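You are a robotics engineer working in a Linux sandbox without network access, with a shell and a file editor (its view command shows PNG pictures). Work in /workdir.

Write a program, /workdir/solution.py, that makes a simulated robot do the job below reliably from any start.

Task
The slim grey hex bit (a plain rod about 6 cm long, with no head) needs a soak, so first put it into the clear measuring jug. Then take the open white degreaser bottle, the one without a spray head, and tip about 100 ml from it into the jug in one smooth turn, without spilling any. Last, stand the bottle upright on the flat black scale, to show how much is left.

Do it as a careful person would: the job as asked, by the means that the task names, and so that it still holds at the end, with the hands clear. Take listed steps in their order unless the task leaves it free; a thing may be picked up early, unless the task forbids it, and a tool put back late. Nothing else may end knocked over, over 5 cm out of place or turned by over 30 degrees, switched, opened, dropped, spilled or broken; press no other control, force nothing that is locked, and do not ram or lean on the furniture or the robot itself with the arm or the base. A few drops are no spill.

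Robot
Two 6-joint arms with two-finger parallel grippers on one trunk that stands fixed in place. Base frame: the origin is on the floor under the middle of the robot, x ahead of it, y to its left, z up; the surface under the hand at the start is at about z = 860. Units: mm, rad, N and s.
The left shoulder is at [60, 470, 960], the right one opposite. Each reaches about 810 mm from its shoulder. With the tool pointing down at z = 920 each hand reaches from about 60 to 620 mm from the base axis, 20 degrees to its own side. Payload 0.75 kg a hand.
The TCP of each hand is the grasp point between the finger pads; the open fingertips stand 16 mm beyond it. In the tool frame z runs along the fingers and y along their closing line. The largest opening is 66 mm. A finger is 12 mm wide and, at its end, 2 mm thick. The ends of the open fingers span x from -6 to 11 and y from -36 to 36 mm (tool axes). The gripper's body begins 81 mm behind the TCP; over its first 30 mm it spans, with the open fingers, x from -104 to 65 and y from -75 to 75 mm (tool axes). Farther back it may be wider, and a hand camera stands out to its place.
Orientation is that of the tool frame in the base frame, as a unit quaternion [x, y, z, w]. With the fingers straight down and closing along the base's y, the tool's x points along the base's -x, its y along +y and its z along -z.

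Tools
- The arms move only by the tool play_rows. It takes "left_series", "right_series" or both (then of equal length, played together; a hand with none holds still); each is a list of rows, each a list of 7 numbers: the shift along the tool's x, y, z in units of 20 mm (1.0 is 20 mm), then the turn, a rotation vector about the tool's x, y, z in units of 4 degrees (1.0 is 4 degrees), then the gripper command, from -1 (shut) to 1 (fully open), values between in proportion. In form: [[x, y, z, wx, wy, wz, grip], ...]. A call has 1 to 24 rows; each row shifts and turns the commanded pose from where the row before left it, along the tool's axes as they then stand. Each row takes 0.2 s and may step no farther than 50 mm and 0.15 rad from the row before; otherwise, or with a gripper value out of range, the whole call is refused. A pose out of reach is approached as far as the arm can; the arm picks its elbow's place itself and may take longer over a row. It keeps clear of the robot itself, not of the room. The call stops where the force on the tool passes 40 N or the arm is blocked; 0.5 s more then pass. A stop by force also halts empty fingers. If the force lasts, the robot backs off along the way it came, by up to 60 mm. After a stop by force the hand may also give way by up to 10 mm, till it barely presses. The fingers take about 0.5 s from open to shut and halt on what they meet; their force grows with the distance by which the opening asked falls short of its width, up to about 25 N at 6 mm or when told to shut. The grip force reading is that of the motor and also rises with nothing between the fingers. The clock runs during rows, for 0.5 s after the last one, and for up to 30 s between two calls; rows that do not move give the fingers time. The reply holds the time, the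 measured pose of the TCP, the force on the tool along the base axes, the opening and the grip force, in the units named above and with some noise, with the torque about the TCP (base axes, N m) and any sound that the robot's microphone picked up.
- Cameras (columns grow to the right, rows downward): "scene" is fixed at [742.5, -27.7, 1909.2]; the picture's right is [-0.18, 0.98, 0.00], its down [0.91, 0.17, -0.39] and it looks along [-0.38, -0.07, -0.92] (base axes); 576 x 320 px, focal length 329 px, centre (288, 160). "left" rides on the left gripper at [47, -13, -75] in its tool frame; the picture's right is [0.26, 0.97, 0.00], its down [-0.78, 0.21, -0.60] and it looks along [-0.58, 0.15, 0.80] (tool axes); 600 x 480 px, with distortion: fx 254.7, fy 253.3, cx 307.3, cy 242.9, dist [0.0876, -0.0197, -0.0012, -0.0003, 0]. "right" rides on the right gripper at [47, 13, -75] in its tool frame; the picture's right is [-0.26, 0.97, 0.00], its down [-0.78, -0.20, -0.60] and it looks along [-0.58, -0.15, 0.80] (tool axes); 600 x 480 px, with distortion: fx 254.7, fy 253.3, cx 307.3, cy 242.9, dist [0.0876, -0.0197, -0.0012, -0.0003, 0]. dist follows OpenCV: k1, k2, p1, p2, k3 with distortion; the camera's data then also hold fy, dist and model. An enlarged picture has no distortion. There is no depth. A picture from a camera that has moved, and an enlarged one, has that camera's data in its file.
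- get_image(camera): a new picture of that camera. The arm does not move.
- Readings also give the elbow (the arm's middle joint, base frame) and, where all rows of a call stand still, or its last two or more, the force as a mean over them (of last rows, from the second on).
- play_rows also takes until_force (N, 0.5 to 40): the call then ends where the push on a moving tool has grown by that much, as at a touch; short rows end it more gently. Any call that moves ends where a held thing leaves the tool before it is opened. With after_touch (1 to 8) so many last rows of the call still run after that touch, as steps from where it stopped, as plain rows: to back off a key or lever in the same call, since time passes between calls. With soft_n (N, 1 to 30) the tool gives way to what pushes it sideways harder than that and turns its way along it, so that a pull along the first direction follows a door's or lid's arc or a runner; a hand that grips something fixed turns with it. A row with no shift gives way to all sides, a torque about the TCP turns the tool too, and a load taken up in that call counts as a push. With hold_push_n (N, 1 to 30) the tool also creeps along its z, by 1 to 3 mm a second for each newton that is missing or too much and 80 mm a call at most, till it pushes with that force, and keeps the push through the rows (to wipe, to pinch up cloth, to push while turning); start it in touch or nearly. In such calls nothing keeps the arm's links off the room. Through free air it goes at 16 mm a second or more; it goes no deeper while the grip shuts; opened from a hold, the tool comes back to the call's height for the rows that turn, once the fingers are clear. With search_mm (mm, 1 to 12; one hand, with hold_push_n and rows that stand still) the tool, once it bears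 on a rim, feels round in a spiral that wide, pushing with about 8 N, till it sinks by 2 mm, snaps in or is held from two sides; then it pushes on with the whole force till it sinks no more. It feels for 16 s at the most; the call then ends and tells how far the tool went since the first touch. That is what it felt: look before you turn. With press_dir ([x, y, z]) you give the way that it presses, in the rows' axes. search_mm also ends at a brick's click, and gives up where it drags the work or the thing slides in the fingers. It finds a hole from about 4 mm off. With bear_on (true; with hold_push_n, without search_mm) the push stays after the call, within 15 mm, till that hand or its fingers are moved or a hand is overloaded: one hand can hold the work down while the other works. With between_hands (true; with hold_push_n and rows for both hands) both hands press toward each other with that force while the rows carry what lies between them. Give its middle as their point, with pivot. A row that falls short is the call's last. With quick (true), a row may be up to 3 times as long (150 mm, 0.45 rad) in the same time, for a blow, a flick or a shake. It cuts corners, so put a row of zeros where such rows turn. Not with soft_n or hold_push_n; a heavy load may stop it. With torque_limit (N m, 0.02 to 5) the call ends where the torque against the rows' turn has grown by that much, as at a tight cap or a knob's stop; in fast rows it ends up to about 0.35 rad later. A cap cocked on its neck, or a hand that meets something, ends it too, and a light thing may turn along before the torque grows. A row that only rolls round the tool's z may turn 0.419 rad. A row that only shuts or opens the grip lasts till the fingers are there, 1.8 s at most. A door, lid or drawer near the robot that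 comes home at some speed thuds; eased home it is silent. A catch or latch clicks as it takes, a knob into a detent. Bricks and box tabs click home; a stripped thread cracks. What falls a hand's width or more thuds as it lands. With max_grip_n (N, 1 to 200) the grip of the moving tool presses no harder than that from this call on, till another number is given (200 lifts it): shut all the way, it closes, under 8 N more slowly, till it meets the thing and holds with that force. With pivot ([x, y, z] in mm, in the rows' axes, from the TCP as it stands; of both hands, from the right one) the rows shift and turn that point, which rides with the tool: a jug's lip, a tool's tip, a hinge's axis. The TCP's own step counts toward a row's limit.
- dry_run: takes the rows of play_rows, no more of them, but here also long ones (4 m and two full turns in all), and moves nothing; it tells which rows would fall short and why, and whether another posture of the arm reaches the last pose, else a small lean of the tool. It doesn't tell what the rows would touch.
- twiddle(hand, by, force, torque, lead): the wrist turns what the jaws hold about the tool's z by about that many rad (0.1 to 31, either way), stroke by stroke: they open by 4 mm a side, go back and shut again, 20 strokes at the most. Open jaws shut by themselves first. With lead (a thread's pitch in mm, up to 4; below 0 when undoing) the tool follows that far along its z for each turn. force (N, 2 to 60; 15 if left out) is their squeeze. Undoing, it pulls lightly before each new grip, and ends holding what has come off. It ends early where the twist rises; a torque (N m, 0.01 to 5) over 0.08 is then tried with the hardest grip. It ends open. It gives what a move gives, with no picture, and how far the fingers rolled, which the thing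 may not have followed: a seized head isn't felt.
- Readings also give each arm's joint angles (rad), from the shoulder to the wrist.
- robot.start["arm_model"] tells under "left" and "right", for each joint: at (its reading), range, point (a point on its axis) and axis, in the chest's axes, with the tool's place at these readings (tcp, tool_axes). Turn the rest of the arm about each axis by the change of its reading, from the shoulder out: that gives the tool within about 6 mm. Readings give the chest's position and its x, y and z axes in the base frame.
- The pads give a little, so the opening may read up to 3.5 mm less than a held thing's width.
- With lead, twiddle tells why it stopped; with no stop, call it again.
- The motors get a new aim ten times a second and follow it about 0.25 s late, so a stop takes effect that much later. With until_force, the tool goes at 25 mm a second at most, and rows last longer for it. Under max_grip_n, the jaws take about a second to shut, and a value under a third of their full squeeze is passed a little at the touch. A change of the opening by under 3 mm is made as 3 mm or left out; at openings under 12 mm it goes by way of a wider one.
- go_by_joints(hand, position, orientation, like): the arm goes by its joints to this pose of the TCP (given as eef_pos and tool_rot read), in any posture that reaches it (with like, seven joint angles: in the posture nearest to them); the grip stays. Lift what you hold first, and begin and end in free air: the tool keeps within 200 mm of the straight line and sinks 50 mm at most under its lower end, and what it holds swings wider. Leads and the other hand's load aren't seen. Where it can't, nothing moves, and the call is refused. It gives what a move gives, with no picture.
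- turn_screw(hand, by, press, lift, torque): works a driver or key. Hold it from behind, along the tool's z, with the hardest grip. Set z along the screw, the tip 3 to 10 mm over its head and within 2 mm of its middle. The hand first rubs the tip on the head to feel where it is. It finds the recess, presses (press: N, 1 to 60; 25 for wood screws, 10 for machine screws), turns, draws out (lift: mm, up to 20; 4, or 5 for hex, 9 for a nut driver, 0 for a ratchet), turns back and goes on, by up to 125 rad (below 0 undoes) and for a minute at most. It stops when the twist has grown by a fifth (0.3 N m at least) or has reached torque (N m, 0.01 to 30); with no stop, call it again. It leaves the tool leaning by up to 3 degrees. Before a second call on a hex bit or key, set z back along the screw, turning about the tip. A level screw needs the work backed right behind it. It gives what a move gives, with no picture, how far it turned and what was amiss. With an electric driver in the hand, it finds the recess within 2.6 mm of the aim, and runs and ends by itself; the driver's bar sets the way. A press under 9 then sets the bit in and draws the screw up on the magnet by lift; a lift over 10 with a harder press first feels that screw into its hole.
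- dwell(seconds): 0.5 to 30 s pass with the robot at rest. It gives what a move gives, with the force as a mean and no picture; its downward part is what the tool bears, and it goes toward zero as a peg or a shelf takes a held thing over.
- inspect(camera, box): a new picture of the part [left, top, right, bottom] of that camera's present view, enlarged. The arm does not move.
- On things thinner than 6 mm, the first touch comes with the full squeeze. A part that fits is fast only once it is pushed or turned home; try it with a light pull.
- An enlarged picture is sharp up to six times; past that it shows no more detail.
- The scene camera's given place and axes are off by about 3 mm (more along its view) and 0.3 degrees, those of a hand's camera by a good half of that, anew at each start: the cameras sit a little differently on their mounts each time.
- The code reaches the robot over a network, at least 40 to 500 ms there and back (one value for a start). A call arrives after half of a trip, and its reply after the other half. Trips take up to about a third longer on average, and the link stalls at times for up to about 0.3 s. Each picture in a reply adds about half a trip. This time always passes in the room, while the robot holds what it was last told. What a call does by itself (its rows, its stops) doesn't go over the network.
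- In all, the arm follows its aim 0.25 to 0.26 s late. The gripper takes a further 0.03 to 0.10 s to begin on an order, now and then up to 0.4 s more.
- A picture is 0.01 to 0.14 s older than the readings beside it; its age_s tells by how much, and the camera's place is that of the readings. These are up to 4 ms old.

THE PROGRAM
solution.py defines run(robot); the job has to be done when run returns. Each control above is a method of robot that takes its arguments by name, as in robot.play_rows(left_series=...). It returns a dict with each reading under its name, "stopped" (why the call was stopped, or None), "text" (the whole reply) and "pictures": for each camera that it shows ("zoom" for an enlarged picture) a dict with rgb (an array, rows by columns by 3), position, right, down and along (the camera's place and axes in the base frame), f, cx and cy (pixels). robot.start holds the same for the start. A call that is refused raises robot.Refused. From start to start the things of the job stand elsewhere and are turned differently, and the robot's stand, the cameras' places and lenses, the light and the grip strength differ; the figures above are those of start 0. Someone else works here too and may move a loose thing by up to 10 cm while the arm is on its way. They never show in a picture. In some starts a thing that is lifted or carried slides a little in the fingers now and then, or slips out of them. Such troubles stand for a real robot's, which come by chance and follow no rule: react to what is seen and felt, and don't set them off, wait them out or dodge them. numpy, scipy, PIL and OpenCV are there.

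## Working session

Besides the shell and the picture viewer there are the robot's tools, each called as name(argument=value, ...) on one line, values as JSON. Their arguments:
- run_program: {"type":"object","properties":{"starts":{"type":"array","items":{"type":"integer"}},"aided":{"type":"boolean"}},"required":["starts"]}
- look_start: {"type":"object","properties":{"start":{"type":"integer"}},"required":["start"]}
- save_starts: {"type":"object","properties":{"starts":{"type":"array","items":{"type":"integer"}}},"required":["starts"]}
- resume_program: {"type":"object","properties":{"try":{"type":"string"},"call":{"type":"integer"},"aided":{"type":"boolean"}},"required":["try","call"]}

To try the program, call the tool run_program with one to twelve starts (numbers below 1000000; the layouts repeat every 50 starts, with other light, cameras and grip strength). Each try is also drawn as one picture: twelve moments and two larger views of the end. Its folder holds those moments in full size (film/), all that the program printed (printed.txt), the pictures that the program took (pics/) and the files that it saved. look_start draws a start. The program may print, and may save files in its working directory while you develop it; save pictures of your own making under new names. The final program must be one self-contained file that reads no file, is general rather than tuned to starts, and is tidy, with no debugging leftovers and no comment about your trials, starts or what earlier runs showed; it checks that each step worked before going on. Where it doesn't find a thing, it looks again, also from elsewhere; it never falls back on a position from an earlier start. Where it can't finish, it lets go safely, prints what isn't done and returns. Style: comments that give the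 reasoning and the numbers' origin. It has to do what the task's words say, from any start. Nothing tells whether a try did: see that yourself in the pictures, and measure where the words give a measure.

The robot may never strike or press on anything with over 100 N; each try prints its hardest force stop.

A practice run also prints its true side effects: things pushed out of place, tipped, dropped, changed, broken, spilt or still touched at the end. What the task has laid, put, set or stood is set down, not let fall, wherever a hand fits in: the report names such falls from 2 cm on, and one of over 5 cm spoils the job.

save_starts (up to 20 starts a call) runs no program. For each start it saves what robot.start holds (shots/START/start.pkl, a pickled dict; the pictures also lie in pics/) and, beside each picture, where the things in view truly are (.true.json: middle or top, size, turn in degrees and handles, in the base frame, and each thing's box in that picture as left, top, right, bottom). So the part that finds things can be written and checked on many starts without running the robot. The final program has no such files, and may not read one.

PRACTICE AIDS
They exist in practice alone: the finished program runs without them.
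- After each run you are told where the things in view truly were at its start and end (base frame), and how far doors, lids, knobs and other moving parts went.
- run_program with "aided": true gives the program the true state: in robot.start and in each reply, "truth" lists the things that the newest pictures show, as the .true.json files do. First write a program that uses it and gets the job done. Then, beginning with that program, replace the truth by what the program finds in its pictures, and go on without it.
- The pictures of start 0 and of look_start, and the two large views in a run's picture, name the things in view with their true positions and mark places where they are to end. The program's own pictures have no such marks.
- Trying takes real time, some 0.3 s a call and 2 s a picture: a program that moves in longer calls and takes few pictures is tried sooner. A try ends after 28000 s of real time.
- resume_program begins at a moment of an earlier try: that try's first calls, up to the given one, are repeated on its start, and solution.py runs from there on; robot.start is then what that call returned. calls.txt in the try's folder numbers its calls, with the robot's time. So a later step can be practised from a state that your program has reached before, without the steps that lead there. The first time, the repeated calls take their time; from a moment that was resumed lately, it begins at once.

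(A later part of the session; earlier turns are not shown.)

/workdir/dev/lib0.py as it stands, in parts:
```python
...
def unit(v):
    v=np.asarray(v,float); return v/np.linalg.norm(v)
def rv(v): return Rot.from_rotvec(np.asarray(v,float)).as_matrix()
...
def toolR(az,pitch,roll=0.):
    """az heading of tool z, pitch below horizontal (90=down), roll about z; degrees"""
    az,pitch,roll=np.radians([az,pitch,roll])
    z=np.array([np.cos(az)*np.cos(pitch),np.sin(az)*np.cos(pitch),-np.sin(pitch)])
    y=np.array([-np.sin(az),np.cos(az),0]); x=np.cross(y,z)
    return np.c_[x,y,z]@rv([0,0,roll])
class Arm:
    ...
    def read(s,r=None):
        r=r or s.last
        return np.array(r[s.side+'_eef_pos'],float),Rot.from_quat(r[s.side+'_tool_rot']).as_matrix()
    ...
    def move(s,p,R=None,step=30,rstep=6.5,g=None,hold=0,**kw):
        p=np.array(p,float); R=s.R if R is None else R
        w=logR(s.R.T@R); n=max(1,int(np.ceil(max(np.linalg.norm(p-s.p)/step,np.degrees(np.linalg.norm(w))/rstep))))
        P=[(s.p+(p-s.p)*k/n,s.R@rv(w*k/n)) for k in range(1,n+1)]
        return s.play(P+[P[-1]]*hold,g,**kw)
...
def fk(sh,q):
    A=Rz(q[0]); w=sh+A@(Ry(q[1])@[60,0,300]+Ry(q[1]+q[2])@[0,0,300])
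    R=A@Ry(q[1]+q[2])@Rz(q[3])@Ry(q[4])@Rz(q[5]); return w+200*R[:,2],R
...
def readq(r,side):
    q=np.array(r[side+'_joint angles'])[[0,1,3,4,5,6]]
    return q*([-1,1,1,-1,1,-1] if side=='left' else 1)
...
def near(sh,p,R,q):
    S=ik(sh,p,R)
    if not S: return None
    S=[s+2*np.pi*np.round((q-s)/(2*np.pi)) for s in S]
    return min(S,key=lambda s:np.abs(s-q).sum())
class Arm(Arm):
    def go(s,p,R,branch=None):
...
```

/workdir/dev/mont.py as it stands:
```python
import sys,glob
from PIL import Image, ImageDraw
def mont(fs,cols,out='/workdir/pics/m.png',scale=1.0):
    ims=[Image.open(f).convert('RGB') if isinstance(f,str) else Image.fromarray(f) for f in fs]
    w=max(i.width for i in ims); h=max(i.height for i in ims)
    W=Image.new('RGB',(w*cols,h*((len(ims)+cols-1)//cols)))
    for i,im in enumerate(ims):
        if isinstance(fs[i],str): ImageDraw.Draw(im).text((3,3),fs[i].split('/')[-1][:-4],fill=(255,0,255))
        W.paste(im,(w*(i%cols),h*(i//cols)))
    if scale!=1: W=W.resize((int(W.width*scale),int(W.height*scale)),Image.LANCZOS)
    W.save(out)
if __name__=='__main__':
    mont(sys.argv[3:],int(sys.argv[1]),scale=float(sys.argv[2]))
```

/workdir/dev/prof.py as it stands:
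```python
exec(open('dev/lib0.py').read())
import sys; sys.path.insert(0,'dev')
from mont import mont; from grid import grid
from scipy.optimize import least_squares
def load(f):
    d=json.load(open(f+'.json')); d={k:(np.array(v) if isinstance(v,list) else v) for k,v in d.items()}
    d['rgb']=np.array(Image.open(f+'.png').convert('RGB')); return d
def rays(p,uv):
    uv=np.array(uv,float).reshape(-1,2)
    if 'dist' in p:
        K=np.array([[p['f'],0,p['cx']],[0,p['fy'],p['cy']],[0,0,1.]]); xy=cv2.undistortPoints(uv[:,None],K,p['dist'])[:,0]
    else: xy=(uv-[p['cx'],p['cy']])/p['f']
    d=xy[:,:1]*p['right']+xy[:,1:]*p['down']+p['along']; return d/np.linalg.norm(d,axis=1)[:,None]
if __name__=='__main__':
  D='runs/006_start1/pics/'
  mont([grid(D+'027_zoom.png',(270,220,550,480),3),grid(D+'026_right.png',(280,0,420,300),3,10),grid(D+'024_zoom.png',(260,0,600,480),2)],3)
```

View /workdir/pics/m.png

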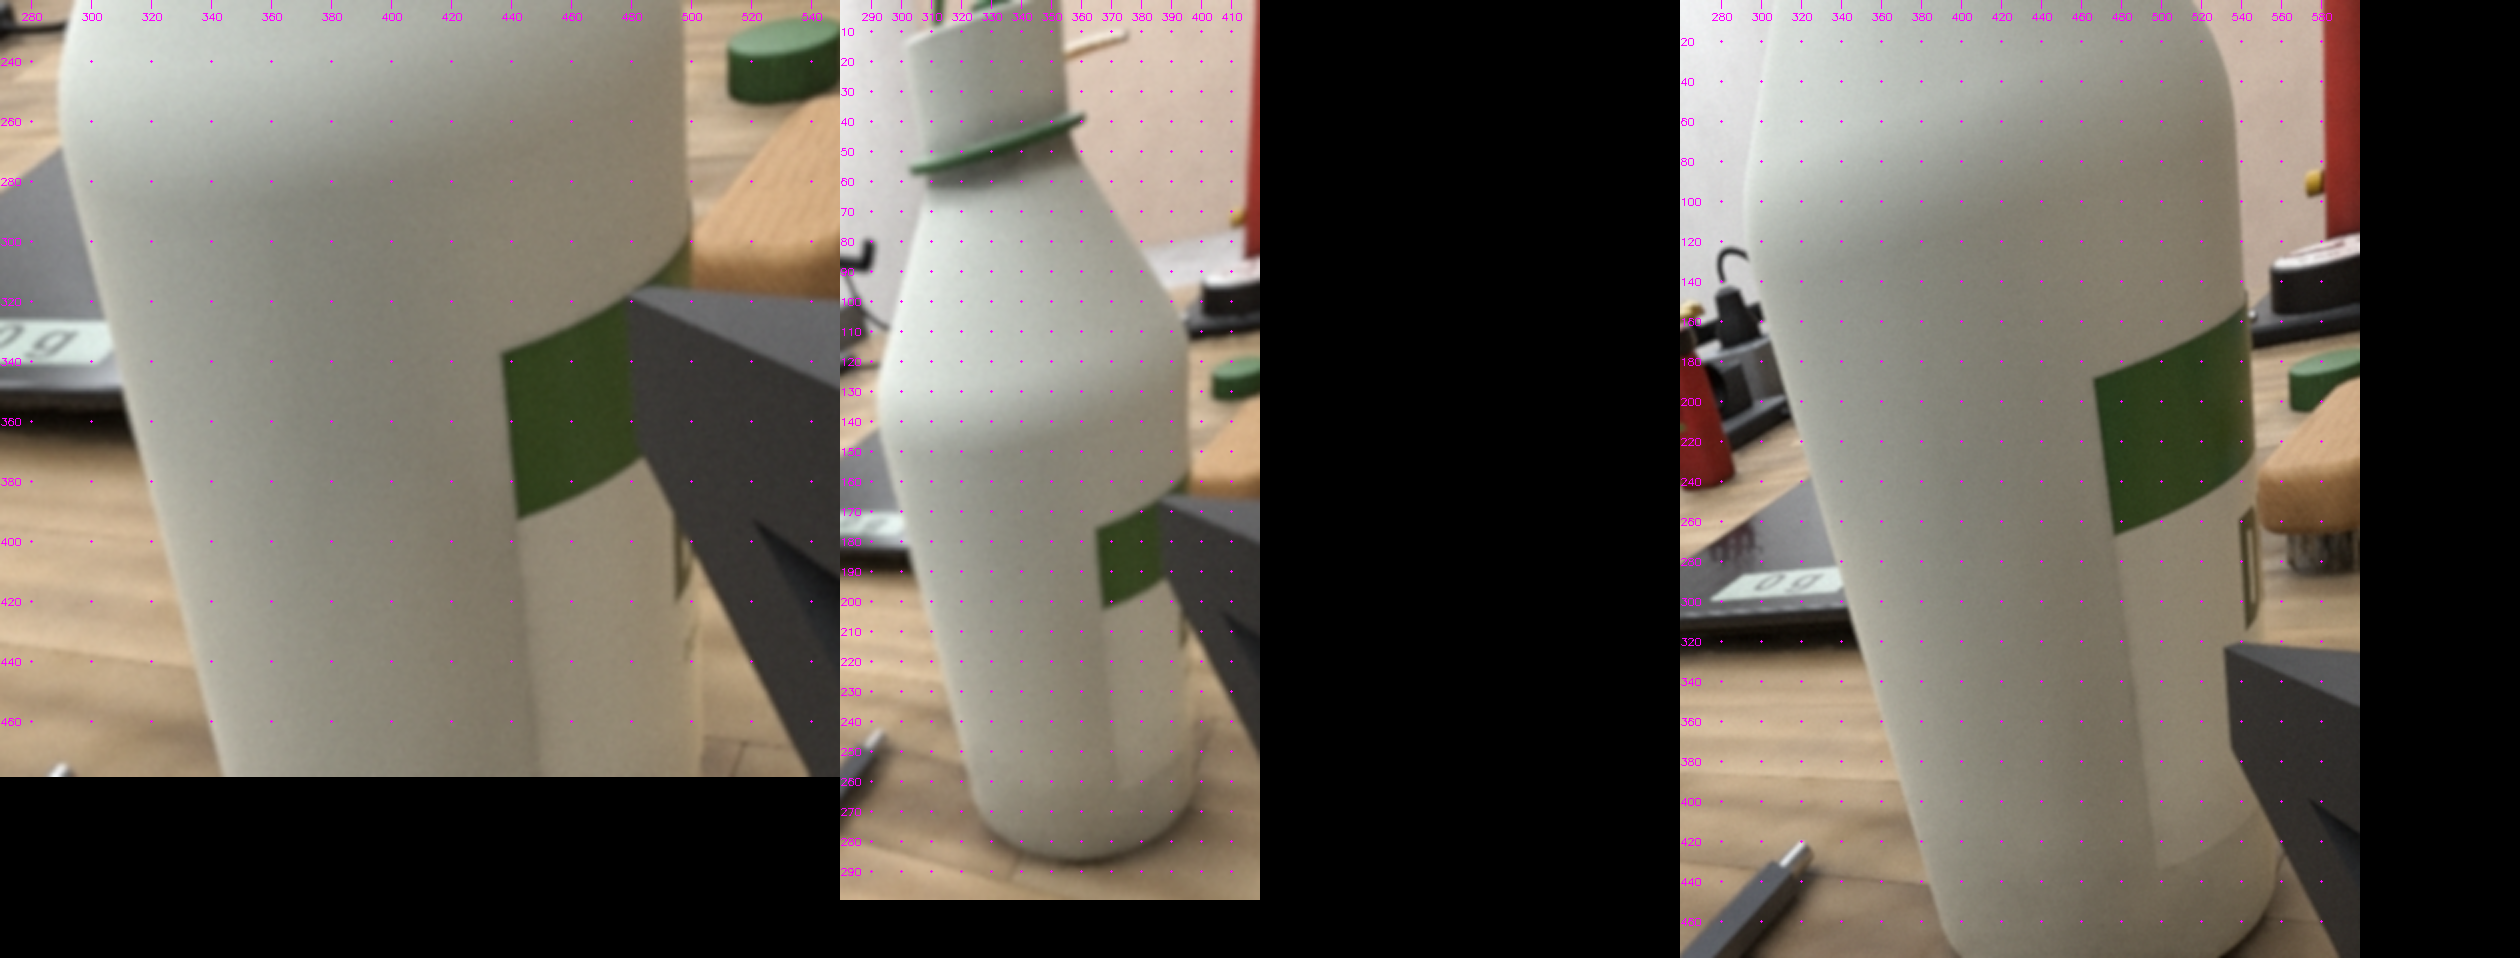

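```bash
cd /workdir; cat > dev/prof2.py <<'E'
exec(open('dev/prof.py').read().split("if __name__")[0])
D='runs/006_start1/pics/'
z=load(D+'027_zoom'); f=load(D+'026_right'); z2=load(D+'034_zoom')
body=[(294,283),(304,320),(318,380),(331,430),(343,476),(498,240),(499,280),(500,300),(503,460)]
neck=[(308.5,30),(314,62),(319,92),(411,20),(414,60)]
L=[(308,27),(311.5,100),(312,106),(322,108),(322.5,115),(321,125),(312,160),(301,200),(292,232),(289,250),(291,270)]
Rr=[(426.5,69),(426,74),(417,83),(420,91),(425,101),(452,140),(478,178),(491,198),(496,212),(498,240)]
bot=[(340,283),(360,286),(380,282),(393,270),(328,273)]
def frame(x): return rv([x[3],x[4],0]),x[:3]
def close(x,p,uv):
    R,t=frame(x); o=R.T@(p['position']-t); d=rays(p,uv)@R
    s=-(d[:,:2]@o[:2])/(d[:,:2]**2).sum(1); P=o+s[:,None]*d
    return np.hypot(P[:,0],P[:,1]),P[:,2]
def plane(x,p,uv,h):
    R,t=frame(x); o=R.T@(p['position']-t); d=rays(p,uv)@R
    P=o+((h-o[2])/d[:,2])[:,None]*d; return np.hypot(P[:,0],P[:,1])
def res(x):
    return np.r_[close(x,z,body)[0]-35,close(x,z,neck)[0]-x[5],close(x,z,[(308,27)])[1]-188,.3*(plane(x,f,bot,1)-33)]
s=least_squares(res,[384,-130,860,0,0,14.]); x=s.x; print(x,np.degrees(x[3:5]),s.fun)
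print(np.c_[close(x,z,L)]); print(np.c_[close(x,z,Rr)])
E
python3 dev/prof2.py
```

```text
[ 398.84 -147.35  860.54    0.01    0.01   13.91] [0.31 0.51] [-0.08 -0.27  0.22  0.14  0.05 -0.02  0.03  0.22  0.12 -0.1   0.02  0.18  0.05 -0.15 -0.07  0.   -0.28  0.01 -0.07  0.18]
[[ 13.8  187.93]
 [ 16.68 171.76]
 [ 16.87 170.32]
 [ 14.09 169.17]
 [ 14.32 167.46]
 [ 15.31 165.13]
 [ 20.08 156.92]
 [ 26.14 146.98]
 [ 31.39 138.59]
 [ 33.8  133.48]
 [ 34.82 127.08]]
[[ 16.94 171.49]
 [ 16.69 170.39]
 [ 13.99 168.89]
 [ 14.62 166.84]
 [ 15.77 164.17]
 [ 22.6  152.93]
 [ 29.56 141.46]
 [ 33.18 135.27]
 [ 34.56 131.01]
 [ 34.98 122.46]]
```

```bash
cd /workdir/dev; cat > vis.py <<'E'
UP=np.array([0,0,1.])
class View:
    def __init__(s,pic):
        s.rgb=np.ascontiguousarray(pic['rgb']); s.pos=np.array(pic['position'],float)
        u,_,vt=np.linalg.svd(np.c_[pic['right'],pic['down'],pic['along']]); s.R=u@vt
        s.f=np.array([pic['f'],pic.get('fy',pic['f'])],float); s.c=np.array([pic['cx'],pic['cy']])-.5
        s.dist=np.array(pic['dist'],float) if pic.get('dist') is not None else None
        s.size=np.array(s.rgb.shape[1::-1])
    def project(s,P):
        d=(np.asarray(P,float)-s.pos)@s.R; z=np.maximum(d[...,2],1e-3); x=d[...,0]/z; y=d[...,1]/z
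        if s.dist is not None:
            k1,k2,p1,p2,_=s.dist; r2=np.minimum(x*x+y*y,3.); g=1+k1*r2+k2*r2*r2
            x,y=x*g+2*p1*x*y+p2*(r2+2*x*x),y*g+p1*(r2+2*y*y)+2*p2*x*y
        return np.stack([x,y],-1)*s.f+s.c
    def rays(s,uv):
        uv=np.asarray(uv,float); xy=(uv.reshape(-1,2)-s.c)/s.f
        if s.dist is not None: xy=cv2.undistortPoints(xy[:,None],np.eye(3),s.dist)[:,0]
        d=np.c_[xy,np.ones(len(xy))]@s.R.T
        return (d/np.linalg.norm(d,axis=1)[:,None]).reshape(uv.shape[:-1]+(3,))
    def at_height(s,uv,z):
        d=s.rays(uv); return s.pos+d*((z-s.pos[2])/d[...,2:])
    def inside(s,uv,m=2): return np.all((uv>m)&(uv<s.size-1-m),-1)
def sample(img,uv):
    uv=np.asarray(uv,np.float32); flat=uv.reshape(-1,2); n=len(flat); pad=np.zeros((-n%1024,2),np.float32)
    out=cv2.remap(img,np.r_[flat,pad].reshape(-1,1024,2),None,cv2.INTER_LINEAR,borderMode=cv2.BORDER_REPLICATE)
    return out.reshape((-1,)+img.shape[2:])[:n].reshape(uv.shape[:-1]+img.shape[2:])
def frame_of(axis):
    z=unit(axis); x=unit(np.cross([0,1,0] if abs(z[1])<.9 else [1,0,0],z)); return np.c_[x,np.cross(z,x),z]
BR=np.array([(0,0),(31,0),(34,2),(35,6),(35,127),(34.6,131),(33.4,135),(14.8,166),(14,169),(14,188)],float)
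def circle(r,z,n):
    a=np.arange(n)*2*np.pi/n; c,s=np.cos(a),np.sin(a)
    return np.c_[r*c,r*s,np.full(n,float(z))],np.c_[-s,c,np.zeros(n)]
def hidden(P,cam,skip=1.0):
    """points of the bottle frame that the bottle's own solid hides from cam"""
    d=cam-P; d/=np.linalg.norm(d,axis=1)[:,None]
    Q=P[:,None]+d[:,None]*np.r_[2:30:2,30:200:6][None,:,None]
    r=np.hypot(Q[...,0],Q[...,1]); rr=np.interp(Q[...,2],BR[1:,1],BR[1:,0],left=0,right=0)
    return (r<rr-skip).any(1)
def bottle_outline(cam):
    """outline points in the bottle's frame (origin at the foot), their tangents"""
    P=[];T=[]
    def add(p,t): P.append(p);T.append(t)
    D=np.hypot(cam[0],cam[1]); b=np.arctan2(cam[1],cam[0])
    z=np.r_[10:126:4,136:166:2.5,175:187:2]; r=np.interp(z,BR[1:,1],BR[1:,0]); k=np.interp(z+.5,BR[1:,1],BR[1:,0])-np.interp(z-.5,BR[1:,1],BR[1:,0])
    c=(r+k*(cam[2]-z))/max(D,1e-3); ok=np.abs(c)<1
    for sg in(1,-1):
        a=b+sg*np.arccos(c[ok]); add(np.c_[r[ok]*np.cos(a),r[ok]*np.sin(a),z[ok]],sg*np.c_[k[ok]*np.cos(a),k[ok]*np.sin(a),np.ones(ok.sum())])
    # rounded shoulder and foot seen end on
    for lo,hi in((127,135),(0.2,6)):
        zz=np.linspace(lo,hi,17); rr=np.interp(zz,BR[1:,1],BR[1:,0]); p,t=circle(1,0,40)
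        Q=np.stack([p[:,:1]*rr,p[:,1:2]*rr,np.broadcast_to(zz,(40,17))],-1); d=Q-cam; n=np.cross(t[:,None],d); n/=np.linalg.norm(n,axis=2)[...,None]
        kk=np.gradient(rr,zz); N=np.stack([p[:,:1]+0*kk,p[:,1:2]+0*kk,np.broadcast_to(-kk,(40,17))],-1); s=(N*d).sum(2)
        ch=s[:,1:]*s[:,:-1]<0; i=ch.argmax(1); ok2=ch.any(1); add(Q[np.arange(40),i][ok2],t[ok2])
    p,t=circle(16.9,171,36); facing=(p[:,:2]*(cam-p)[:,:2]).sum(1)>0; above=cam[2]>171
    p[:,2]=np.where(facing==above,170.2,171.8); add(p,t)
    if cam[2]>195:
        add(*circle(12.7,188,30)); p,t=circle(14,188,30); far=(p[:,:2]*(cam-p)[:,:2]).sum(1)<0; add(p[far],t[far])
    if cam[2]>178:
        p,t=circle(14,171.9,30); near_=(p[:,:2]*(cam-p)[:,:2]).sum(1)>.3*14*D; add(p[near_],t[near_])
    P=np.concatenate(P);T=np.concatenate(T); ok=~hidden(P,cam)
    return P[ok],T[ok]
def features(rgb,sigma):
    a=np.log(cv2.GaussianBlur(rgb.astype(np.float32),(0,0),sigma)+12)
    return np.dstack([a.mean(2)*.6,(a[...,0]-a[...,2])*1.5,(a[...,1]-(a[...,0]+a[...,2])/2)*2.5]).astype(np.float32)
def in_picture(view,P,T,o,A):
    W=o+P@A.T; uv=view.project(W); t=view.project(W+.1*T@A.T)-uv; t/=np.linalg.norm(t,axis=1)[:,None]+1e-9
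    return uv,np.c_[t[:,1],-t[:,0]]
def fit_outline(view,outline,o,axis,reach=25,tilt=6,free=None,depth=(.88,.94,1,1.06,1.13),anchor=0,dbg=None):
    A=frame_of(axis); o=np.array(o,float); o0=o+anchor*A[:,2]; z0=A[:,2].copy()
    def points():
        P,T=outline(A.T@(view.pos-o)); uv,n=in_picture(view,P,T,o,A); return P,T,uv,n
    px=view.f[0]/np.linalg.norm(o0-view.pos)
    if reach>2:
        st=max(1.,px*1.0); F=features(view.rgb,max(1.,st*.8)); gx=cv2.Sobel(F,-1,1,0,scale=st/8); gy=cv2.Sobel(F,-1,0,1,scale=st/8)
        G=np.dstack([(gx*gx).sum(2),(gx*gy).sum(2),(gy*gy).sum(2)]); G/=(G[...,:1]+G[...,2:]+.03**2)
        if free is not None: G*=free[...,None]
        g=np.arange(-reach*px,reach*px+1,st); S=np.stack(np.meshgrid(g,g),-1).reshape(-1,2); best=(-1e9,)
        for k in depth:
            o=view.pos+(o0-view.pos)*k-anchor*A[:,2]; P,T,uv,n=points(); q=uv[None]+S[:,None]
            v=sample(G,q); sc=((v[...,0]*(n[:,0]**2-.5)+2*v[...,1]*n[:,0]*n[:,1]+v[...,2]*(n[:,1]**2-.5))*view.inside(q)).mean(1); i=sc.argmax()
            if sc[i]>best[0]: best=(sc[i],k,S[i])
        o=view.pos+view.rays(view.project(o0)+best[2])*np.linalg.norm(o0-view.pos)*best[1]-anchor*A[:,2]
    F=features(view.rgb,max(.8,px*.2))
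    for w in(5,5,3.5,3.5,2,2,1.2,1.,.8):
        wp=max(2.5,w*px); P,T,uv,n=points(); ok=view.inside(uv,3)
        if free is not None: ok&=sample(free,uv)>.9
        P,T,uv,n=P[ok],T[ok],uv[ok],n[ok]
        if len(P)<12: return None
        s=np.linspace(-wp,wp,2*int(wp*1.5)+1); q=uv[:,None]+s[None,:,None]*n[:,None]; h=max(.8,px*.25)
        e=np.linalg.norm(sample(F,q+h*n[:,None])-sample(F,q-h*n[:,None]),axis=2)
        peak=np.zeros(e.shape,bool); peak[:,1:-1]=(e[:,1:-1]>=e[:,:-2])&(e[:,1:-1]>e[:,2:])
        sc=e/(e+.1)*peak*np.exp(-.5*(s/wp*1.3)**2); i=np.clip(sc.argmax(1),1,len(s)-2); j=np.arange(len(i))
        a,b,c=e[j,i-1],e[j,i],e[j,i+1]; off=s[i]+np.clip(.5*(a-c)/np.minimum(a-2*b+c,-1e-9),-.5,.5)*(s[1]-s[0]); wt=np.clip(b/.1,0,1)*peak[j,i]
        tgt=uv+off[:,None]*n
        def moved(x):
            B=rv(A[:,:2]@x[3:]/100)@A; return o+x[:3]+anchor*(A-B)[:,2],B
        def res(x):
            o2,B=moved(x); return ((view.project(o2+P@B.T)-tgt)*n).sum(1)/px
        x=np.zeros(5); r0=res(x); J=np.stack([(res(.05*d)-r0)/.05 for d in np.eye(5)],1); sg=max(.3*w,.5/px)
        prior=np.diag([1e-4]*3+[(1/(100*np.radians(tilt)))**2]*2); x0=np.r_[0,0,0,100*A[:,:2].T@np.cross(A[:,2],z0)]
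        for _ in range(6):
            r=r0+J@x; W=wt/(1+(r/sg)**2)**2/(2*sg)**2
            x=np.linalg.solve((J.T*W)@J+prior,-(J.T*W)@r0+prior@x0)
        o,A=moved(x)
    good=(np.abs(r0+J@x)<max(.5,.8/px))*wt
    if dbg is not None:
        im=view.rgb.copy(); P,T,uv,n=points()
        for u in uv: cv2.circle(im,tuple(np.round(u*8).astype(int)),8,(255,0,0),-1,8,3)
        dbg.append(im)
    return o,A[:,2],good.mean(),len(good)
E
cat > t.py <<'E'
import os; os.chdir('/workdir')
exec(open('dev/prof.py').read().split("if __name__")[0]); exec(open('dev/vis.py').read())
import glob
L=[]
for f in sorted(glob.glob('runs/006_start1/pics/*.png'))[3:]:
    v=View(load(f[:-4])); t=time.time()
    r=fit_outline(v,bottle_outline,[384,-130,860],UP,reach=35,anchor=170,dbg=L)
    if r: print(f[-13:],r[0]+170*r[1]-[384,-130,1030],np.degrees(r[1][:2]),round(r[2],2),r[3],round(time.time()-t,2))
mont(L,5,scale=.64)
E
python3 t.py
```

```text
003_right.png [ 4.31 -7.66 -4.87] [0.24 0.31] 0.61 136 0.24
/004_zoom.png [ 5.59 -8.29 -5.68] [ 1.91 -0.35] 0.93 131 0.23
007_right.png [ 6.45 -9.91 -6.57] [ 2.2  -0.04] 0.77 163 0.21
/008_zoom.png [  6.53 -10.21  -7.24] [ 1.88 -0.32] 0.95 99 0.23
011_right.png [ 4.82 -6.78 -4.08] [ 1.66 -0.51] 0.77 113 0.23
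/012_zoom.png [ 3.91 -6.04 -4.79] [0.7 0.7] 0.72 117 0.25
014_right.png [  1.95  -8.06 -14.45] [1.06 0.15] 0.41 162 0.24
/015_zoom.png [  6.82 -22.21  -3.58] [2.46 0.61] 0.19 80 0.25
018_right.png [ 4.81 -6.87 -4.27] [-0.94  0.41] 0.45 111 0.21
/019_zoom.png [  6.72 -10.1    6.35] [2.84 2.17] 0.53 88 0.23
022_right.png [34.67 -4.11 -8.67] [1.49 1.65] 0.45 95 0.21
/024_zoom.png [ 16.38 -11.09  -5.54] [-0.14  0.05] 0.2 78 0.2
026_right.png [16.67 -5.82 -1.8 ] [1.62 3.42] 0.23 136 0.22
/027_zoom.png [ 15.13 -18.69   0.63] [-0.58 -0.71] 0.66 119 0.22
030_right.png [ 13.65 -16.92  -0.92] [-0.04 -0.8 ] 0.61 190 0.3
/031_zoom.png [ 15.82 -16.29  -1.56] [-0.05 -1.12] 0.77 159 0.29
033_right.png [ 13.18 -14.54  -0.42] [ 0.27 -0.93] 0.71 187 0.27
/034_zoom.png [ 14.77 -13.9   -1.26] [ 0.09 -1.41] 0.82 156 0.27
035_scene.png [-13.5    2.1   27.08] [-0.62 -0.4 ] 0.72 167 0.08
/036_zoom.png [-4.08 -0.98  0.65] [0.06 0.03] 0.94 169 0.24
```

View /workdir/pics/m.png

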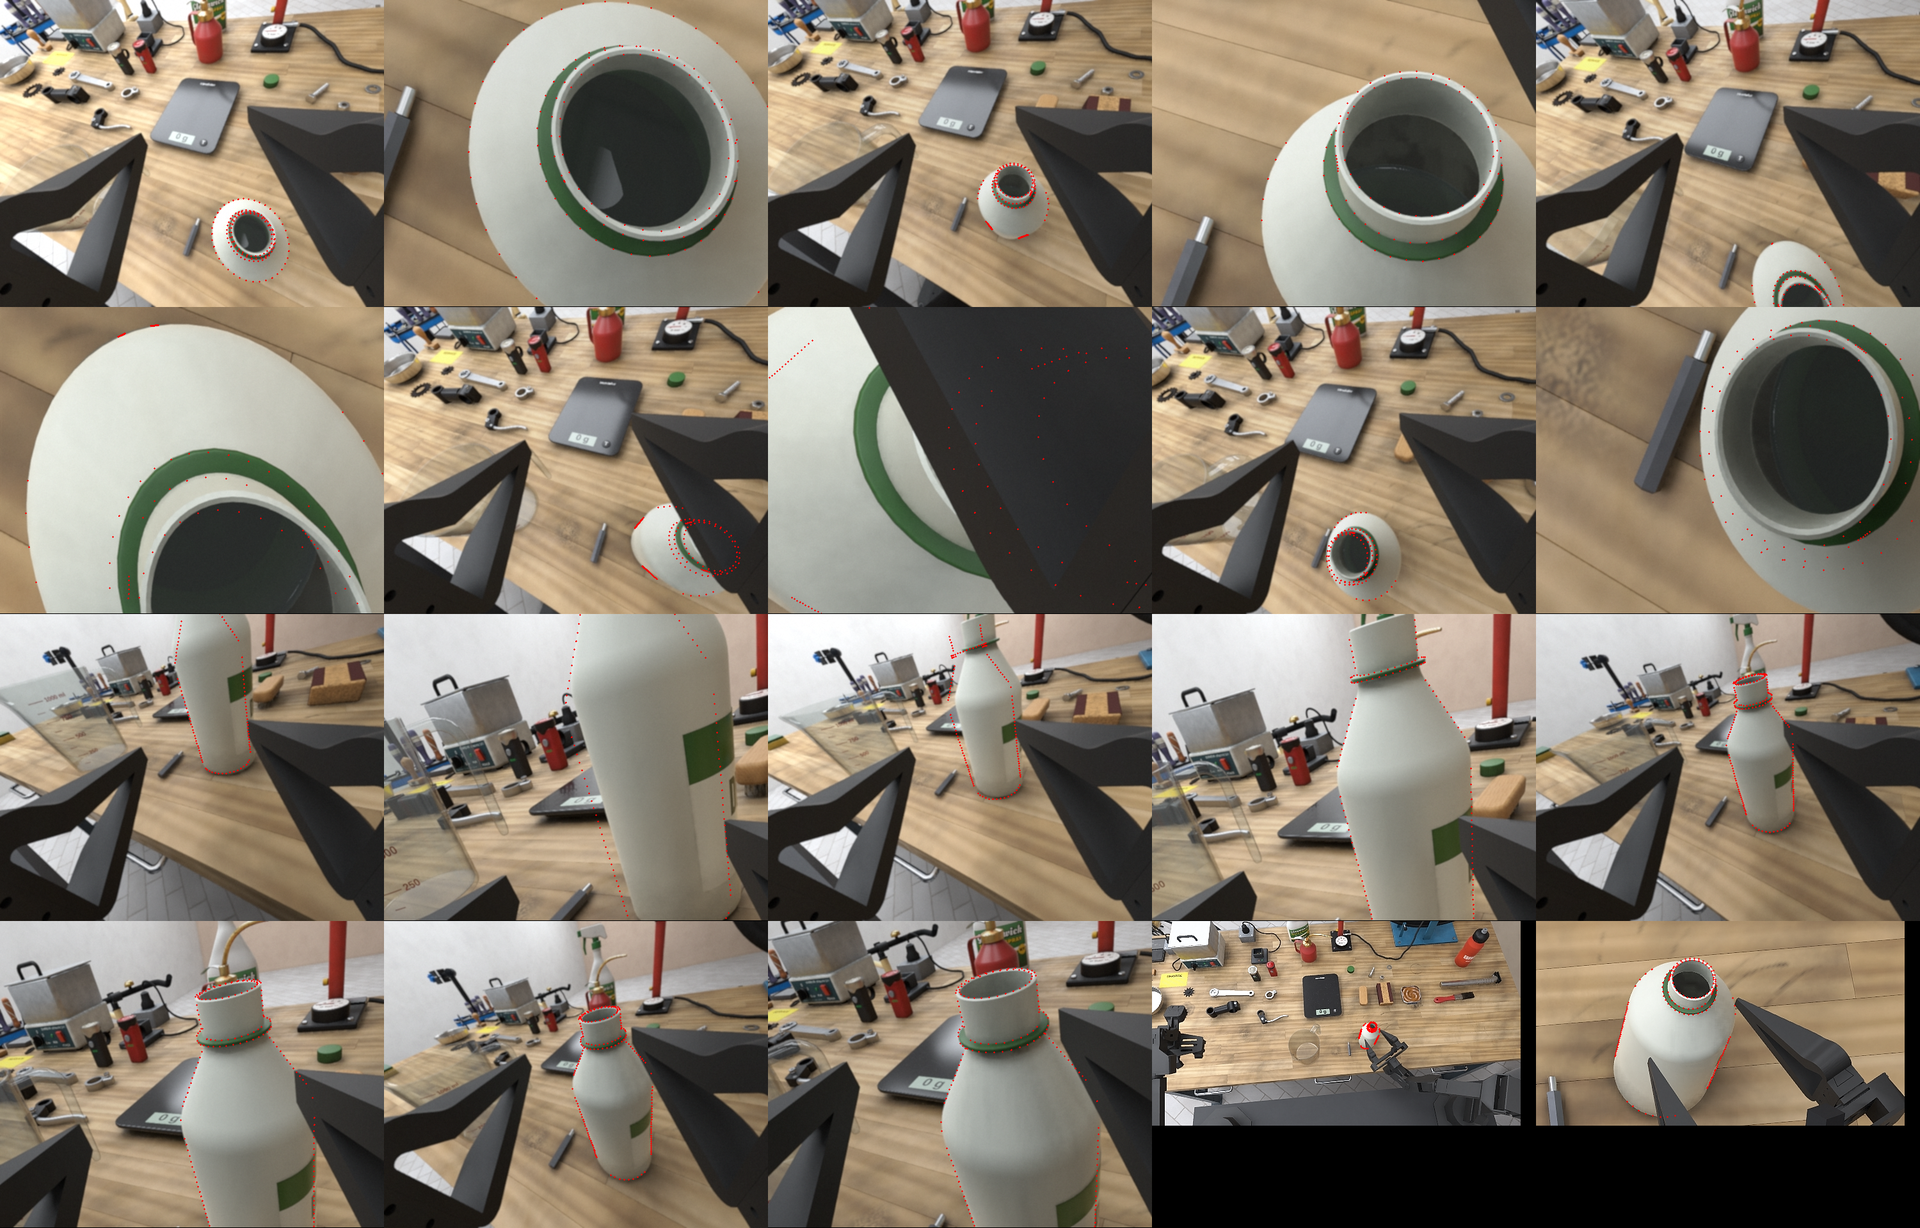

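```bash
cd /workdir/dev; cat > e1.py <<'E'
def run(robot):
    rng=np.random.default_rng(0); log=[]
    for side in('right','left'):
        a=Arm(robot,side); a.show=lambda:None; sg=1 if side=='right' else -1
        for P,Rr in[([380,-150*sg,1200],toolR(sg*25,0,180)),([520,0,1200],toolR(sg*20,0,180)),([380,-150*sg,1130],toolR(sg*45,70))]:
            a.go(P,Rr); q0=near(a.sh,a.p,a.R,readq(a.last,side)); q=q0.copy(); log.append([side,a.last['t'],list(q),list(readq(a.last,side))])
            for i in range(24):
                q=q+rng.normal(size=6)*[.02,.02,.02,.02,.02,.02]*(.3 if i%3 else 1.5); q=q0+np.clip(q-q0,-.06,.06)
                a.move(*fk(a.sh,q),step=15,rstep=3); log.append([side,a.last['t'],list(q),list(readq(a.last,side))])
                if i%8==7:
                    for k in range(2): a.last=robot.dwell(seconds=2); log.append([side,a.last['t'],list(q),list(readq(a.last,side))])
        a.go([300,-470*sg,1158],toolR(0,90))
    json.dump(log,open('log.json','w'))
E
cat lib0.py e1.py > ../solution.py
```

```text
(no output)
```

run_program(starts=[1,5])

```text
start 1: the program ran to its end; ended at 285 s after 188 calls; force stops 0; side effects: none; picture: runs/007_start1/film.png
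truly, at the start (base frame, mm): long hex bit middle [356.0, -50.0, 865.0], turned -90.0 degrees; jug top [352.0, 129.0, 864.0], turned -35.0 degrees; degreaser bottle middle [384.0, -130.0, 954.0], turned 57.0 degrees; measuring jug middle [364.0, 121.0, 932.0], turned -35.0 degrees; kitchen scale pan top [638.0, 50.0, 878.0], turned -90.0 degrees; stem bolt middle [599.0, 433.0, 905.0], turned to 0.0 degrees (shut -720.0, open 760.0); paint brush middle [555.0, -560.0, 868.0], turned -86.0 degrees; handlebar stem middle [586.0, 494.0, 880.0], turned -78.0 degrees; brake lever middle [538.0, 323.0, 868.0], turned -165.0 degrees; grease tin middle [585.0, -360.0, 871.0], turned -90.0 degrees; brake lever arm middle [524.0, 257.0, 867.0], turned to -0.0 degrees (shut 0.0, open 32.0); sponge middle [350.0, 800.0, 876.0]; rag drawer middle [441.0, -510.0, 734.0], slid to 0.0 (shut 0.0, open 340.0)
truly, at the end (base frame, mm): long hex bit middle [356.0, -50.0, 865.0], turned -90.0 degrees; jug top [352.0, 129.0, 864.0], turned -35.0 degrees; degreaser bottle middle [384.0, -130.0, 954.0], turned 57.0 degrees; measuring jug middle [364.0, 121.0, 932.0], turned -35.0 degrees; kitchen scale pan top [638.0, 50.0, 878.0], turned -90.0 degrees; stem bolt middle [599.0, 433.0, 905.0], turned to 0.0 degrees (shut -720.0, open 760.0); handlebar stem middle [586.0, 494.0, 880.0], turned -78.0 degrees; paint brush middle [555.0, -560.0, 868.0], turned -86.0 degrees; brake lever middle [538.0, 323.0, 868.0], turned -165.0 degrees; grease tin middle [585.0, -360.0, 871.0], turned -90.0 degrees; brake lever arm middle [524.0, 257.0, 867.0], turned to -0.0 degrees (shut 0.0, open 32.0); sponge middle [350.0, 800.0, 876.0]; rag drawer middle [441.0, -510.0, 734.0], slid to 0.0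 (shut 0.0, open 340.0)
truly, parts that move: stem bolt turns from -720 (shut) to 760 (open) degrees: 0 at the start, 0 to 0 on the way, 0 at the end; brake lever arm turns from 0 (shut) to 32 (open) degrees: -0 at the start, -0 to -0 on the way, -0 at the end; rag drawer slides from 0 (shut) to 340 (open) mm: 0 at the start, 0 to 0 on the way, 0 at the end; tube drawer slides from 0 (shut) to 340 (open) mm: 0 at the start, 0 to 0 on the way, 0 at the end; front lamp button slides from 0 (shut) to 2 (open) mm: -0 at the start, -0 to -0 on the way, -0 at the end
go [ 1.04 -0.26  2.05 -1.88  0.64 -1.2 ]
go [ 0.98  0.45  1.13 -1.59  0.63 -1.55]
go [ 0.79  0.11  1.24 -0.    1.44  0.  ]
go [ 0.   -0.34  1.59  0.    1.89  0.  ]
go [-1.04 -0.26  2.05  1.88  0.64  1.2 ]
go [-0.98  0.45  1.13  1.59  0.63  1.55]
go [-0.79  0.11  1.24  0.    1.44 -0.  ]
go [ 0.   -0.34  1.59  0.    1.89  0.  ]

start 5: the program ran to its end; ended at 302 s after 188 calls; force stops 0; side effects: none; picture: runs/007_start5/film.png
truly, at the start (base frame, mm): long hex bit middle [306.0, -50.0, 865.0], turned -90.0 degrees; jug top [309.0, 153.0, 864.0], turned -39.0 degrees; degreaser bottle middle [332.0, -141.0, 954.0], turned 120.0 degrees; measuring jug middle [320.0, 144.0, 932.0], turned -39.0 degrees; kitchen scale pan top [588.0, 50.0, 878.0], turned -90.0 degrees; stem bolt middle [549.0, 433.0, 905.0], turned to 0.0 degrees (shut -720.0, open 760.0); paint brush middle [505.0, -560.0, 868.0], turned -86.0 degrees; handlebar stem middle [536.0, 494.0, 880.0], turned -78.0 degrees; brake lever middle [488.0, 323.0, 868.0], turned -165.0 degrees; grease tin middle [535.0, -360.0, 871.0], turned -90.0 degrees; brake lever arm middle [474.0, 257.0, 867.0], turned to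 -0.0 degrees (shut 0.0, open 32.0); sponge middle [300.0, 800.0, 876.0]; spare crank arm middle [621.0, 464.0, 870.0], turned -96.0 degrees; crank bolt middle [629.0, 545.0, 880.0], turned to 0.0 degrees (shut -720.0, open 760.0); spare seat post middle [588.0, -654.0, 874.0], turned -90.0 degrees; sanding block middle [550.0, -240.0, 875.0], turned 0.0 degrees
truly, at the end (base frame, mm): long hex bit middle [306.0, -50.0, 865.0], turned -90.0 degrees; jug top [309.0, 153.0, 864.0], turned -39.0 degrees; degreaser bottle middle [332.0, -141.0, 954.0], turned 120.0 degrees; measuring jug middle [320.0, 144.0, 932.0], turned -39.0 degrees; kitchen scale pan top [588.0, 50.0, 878.0], turned -90.0 degrees; stem bolt middle [549.0, 433.0, 905.0], turned to 0.0 degrees (shut -720.0, open 760.0); handlebar stem middle [536.0, 494.0, 880.0], turned -78.0 degrees; paint brush middle [505.0, -560.0, 868.0], turned -86.0 degrees; brake lever middle [488.0, 323.0, 868.0], turned -165.0 degrees; grease tin middle [535.0, -360.0, 871.0], turned -90.0 degrees; brake lever arm middle [474.0, 257.0, 867.0], turned to -0.0 degrees (shut 0.0, open 32.0); spare crank arm middle [621.0, 464.0, 870.0], turned -96.0 degrees; sponge middle [300.0, 800.0, 876.0]; crank bolt middle [629.0, 545.0, 880.0], turned to 0.0 degrees (shut -720.0, open 760.0); spare seat post middle [588.0, -654.0, 874.0], turned -90.0 degrees; greasy sprocket middle [540.0, 700.0, 863.0], turned -90.0 degrees
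truly, parts that move: stem bolt turns from -720 (shut) to 760 (open) degrees: 0 at the start, 0 to 0 on the way, 0 at the end; brake lever arm turns from 0 (shut) to 32 (open) degrees: -0 at the start, -0 to -0 on the way, -0 at the end; crank bolt turns from -720 (shut) to 760 (open) degrees: 0 at the start, 0 to 0 on the way, 0 at the end; kitchen scale tare button slides from 0 (shut) to 2 (open) mm: -0 at the start, -0 to -0 on the way, -0 at the end; pump handle slides from 0 (shut) to 160 (open) mm: 0 at the start, 0 to 0 on the way, 0 at the end; front lamp button slides from 0 (shut) to 2 (open) mm: -0 at the start, -0 to -0 on the way, -0 at the end
go [ 1.04 -0.26  2.05 -1.88  0.64 -1.2 ]
go [ 0.98  0.45  1.13 -1.59  0.63 -1.55]
go [ 0.79  0.11  1.24 -0.    1.44  0.  ]
go [ 0.   -0.34  1.59  0.    1.89  0.  ]
go [-1.04 -0.26  2.05  1.88  0.64  1.2 ]
go [-0.98  0.45  1.13  1.59  0.63  1.55]
go [-0.79  0.11  1.24  0.    1.44 -0.  ]
go [ 0.   -0.34  1.59  0.    1.89  0.  ]
```

```bash
cd /workdir; ls runs/007_start1; python3 -c "import matplotlib" ; cat > dev/plot.py <<'E'
import numpy as np, cv2
def plot(series,w=400,h=260,title='',lines=False,xr=None,yr=None):
    im=np.full((h,w,3),255,np.uint8); X=np.concatenate([np.asarray(s[0],float) for s in series]); Y=np.concatenate([np.asarray(s[1],float) for s in series])
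    x0,x1=xr or (np.nanmin(X),np.nanmax(X)+1e-9); y0,y1=yr or (np.nanmin(Y),np.nanmax(Y)+1e-9)
    f=lambda x,y:(int(45+(x-x0)/(x1-x0)*(w-55)),int(h-22-(y-y0)/(y1-y0)*(h-42)))
    for t in np.linspace(0,1,5):
        x=x0+t*(x1-x0); y=y0+t*(y1-y0); cv2.line(im,f(x,y0),f(x,y1),(225,225,225)); cv2.line(im,f(x0,y),f(x1,y),(225,225,225))
        cv2.putText(im,'%.3g'%x,(f(x,y0)[0]-15,h-6),0,.35,(0,0,0)); cv2.putText(im,'%.3g'%y,(0,f(x0,y)[1]+4),0,.35,(0,0,0))
    C=[(220,0,0),(0,0,220),(0,150,0),(200,130,0),(150,0,180),(0,160,180),(90,90,90),(255,100,160)]
    for i,(x,y) in enumerate(series):
        P=[f(a,b) for a,b in zip(x,y) if np.isfinite(b)]
        for p in P: cv2.circle(im,p,1 if lines else 2,C[i%8],-1)
        if lines:
            for a,b in zip(P,P[1:]): cv2.line(im,a,b,C[i%8],1,16)
    cv2.putText(im,title,(50,13),0,.45,(0,0,0)); return im
E
python3 -c "
import sys; sys.path.insert(0,'dev')
from mont import mont; from plot import plot
import json,numpy as np
L=[]
for s in(1,5):
  g=json.load(open(f'runs/007_start{s}/log.json')); C=np.array([x[2] for x in g]); Q=np.array([x[3] for x in g]); n=len(g)//6
  for j in range(6):
    L.append(plot([((C[k*n+1:(k+1)*n,j]-Q[k*n:(k+1)*n-1,j])*1000,(Q[k*n+1:(k+1)*n,j]-C[k*n+1:(k+1)*n,j])*1000) for k in range(6)],w=520,h=330,title=f'start {s} joint {j}: read-cmd vs cmd-prev (mrad)'))
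mont(L,3)
"
```

```text
calls.txt
film
film.png
log.json
pics
printed.txt
solution.pyTraceback (most recent call last):
  File "<string>", line 1, in <module>
    import matplotlib
ModuleNotFoundError: No module named 'matplotlib'
```

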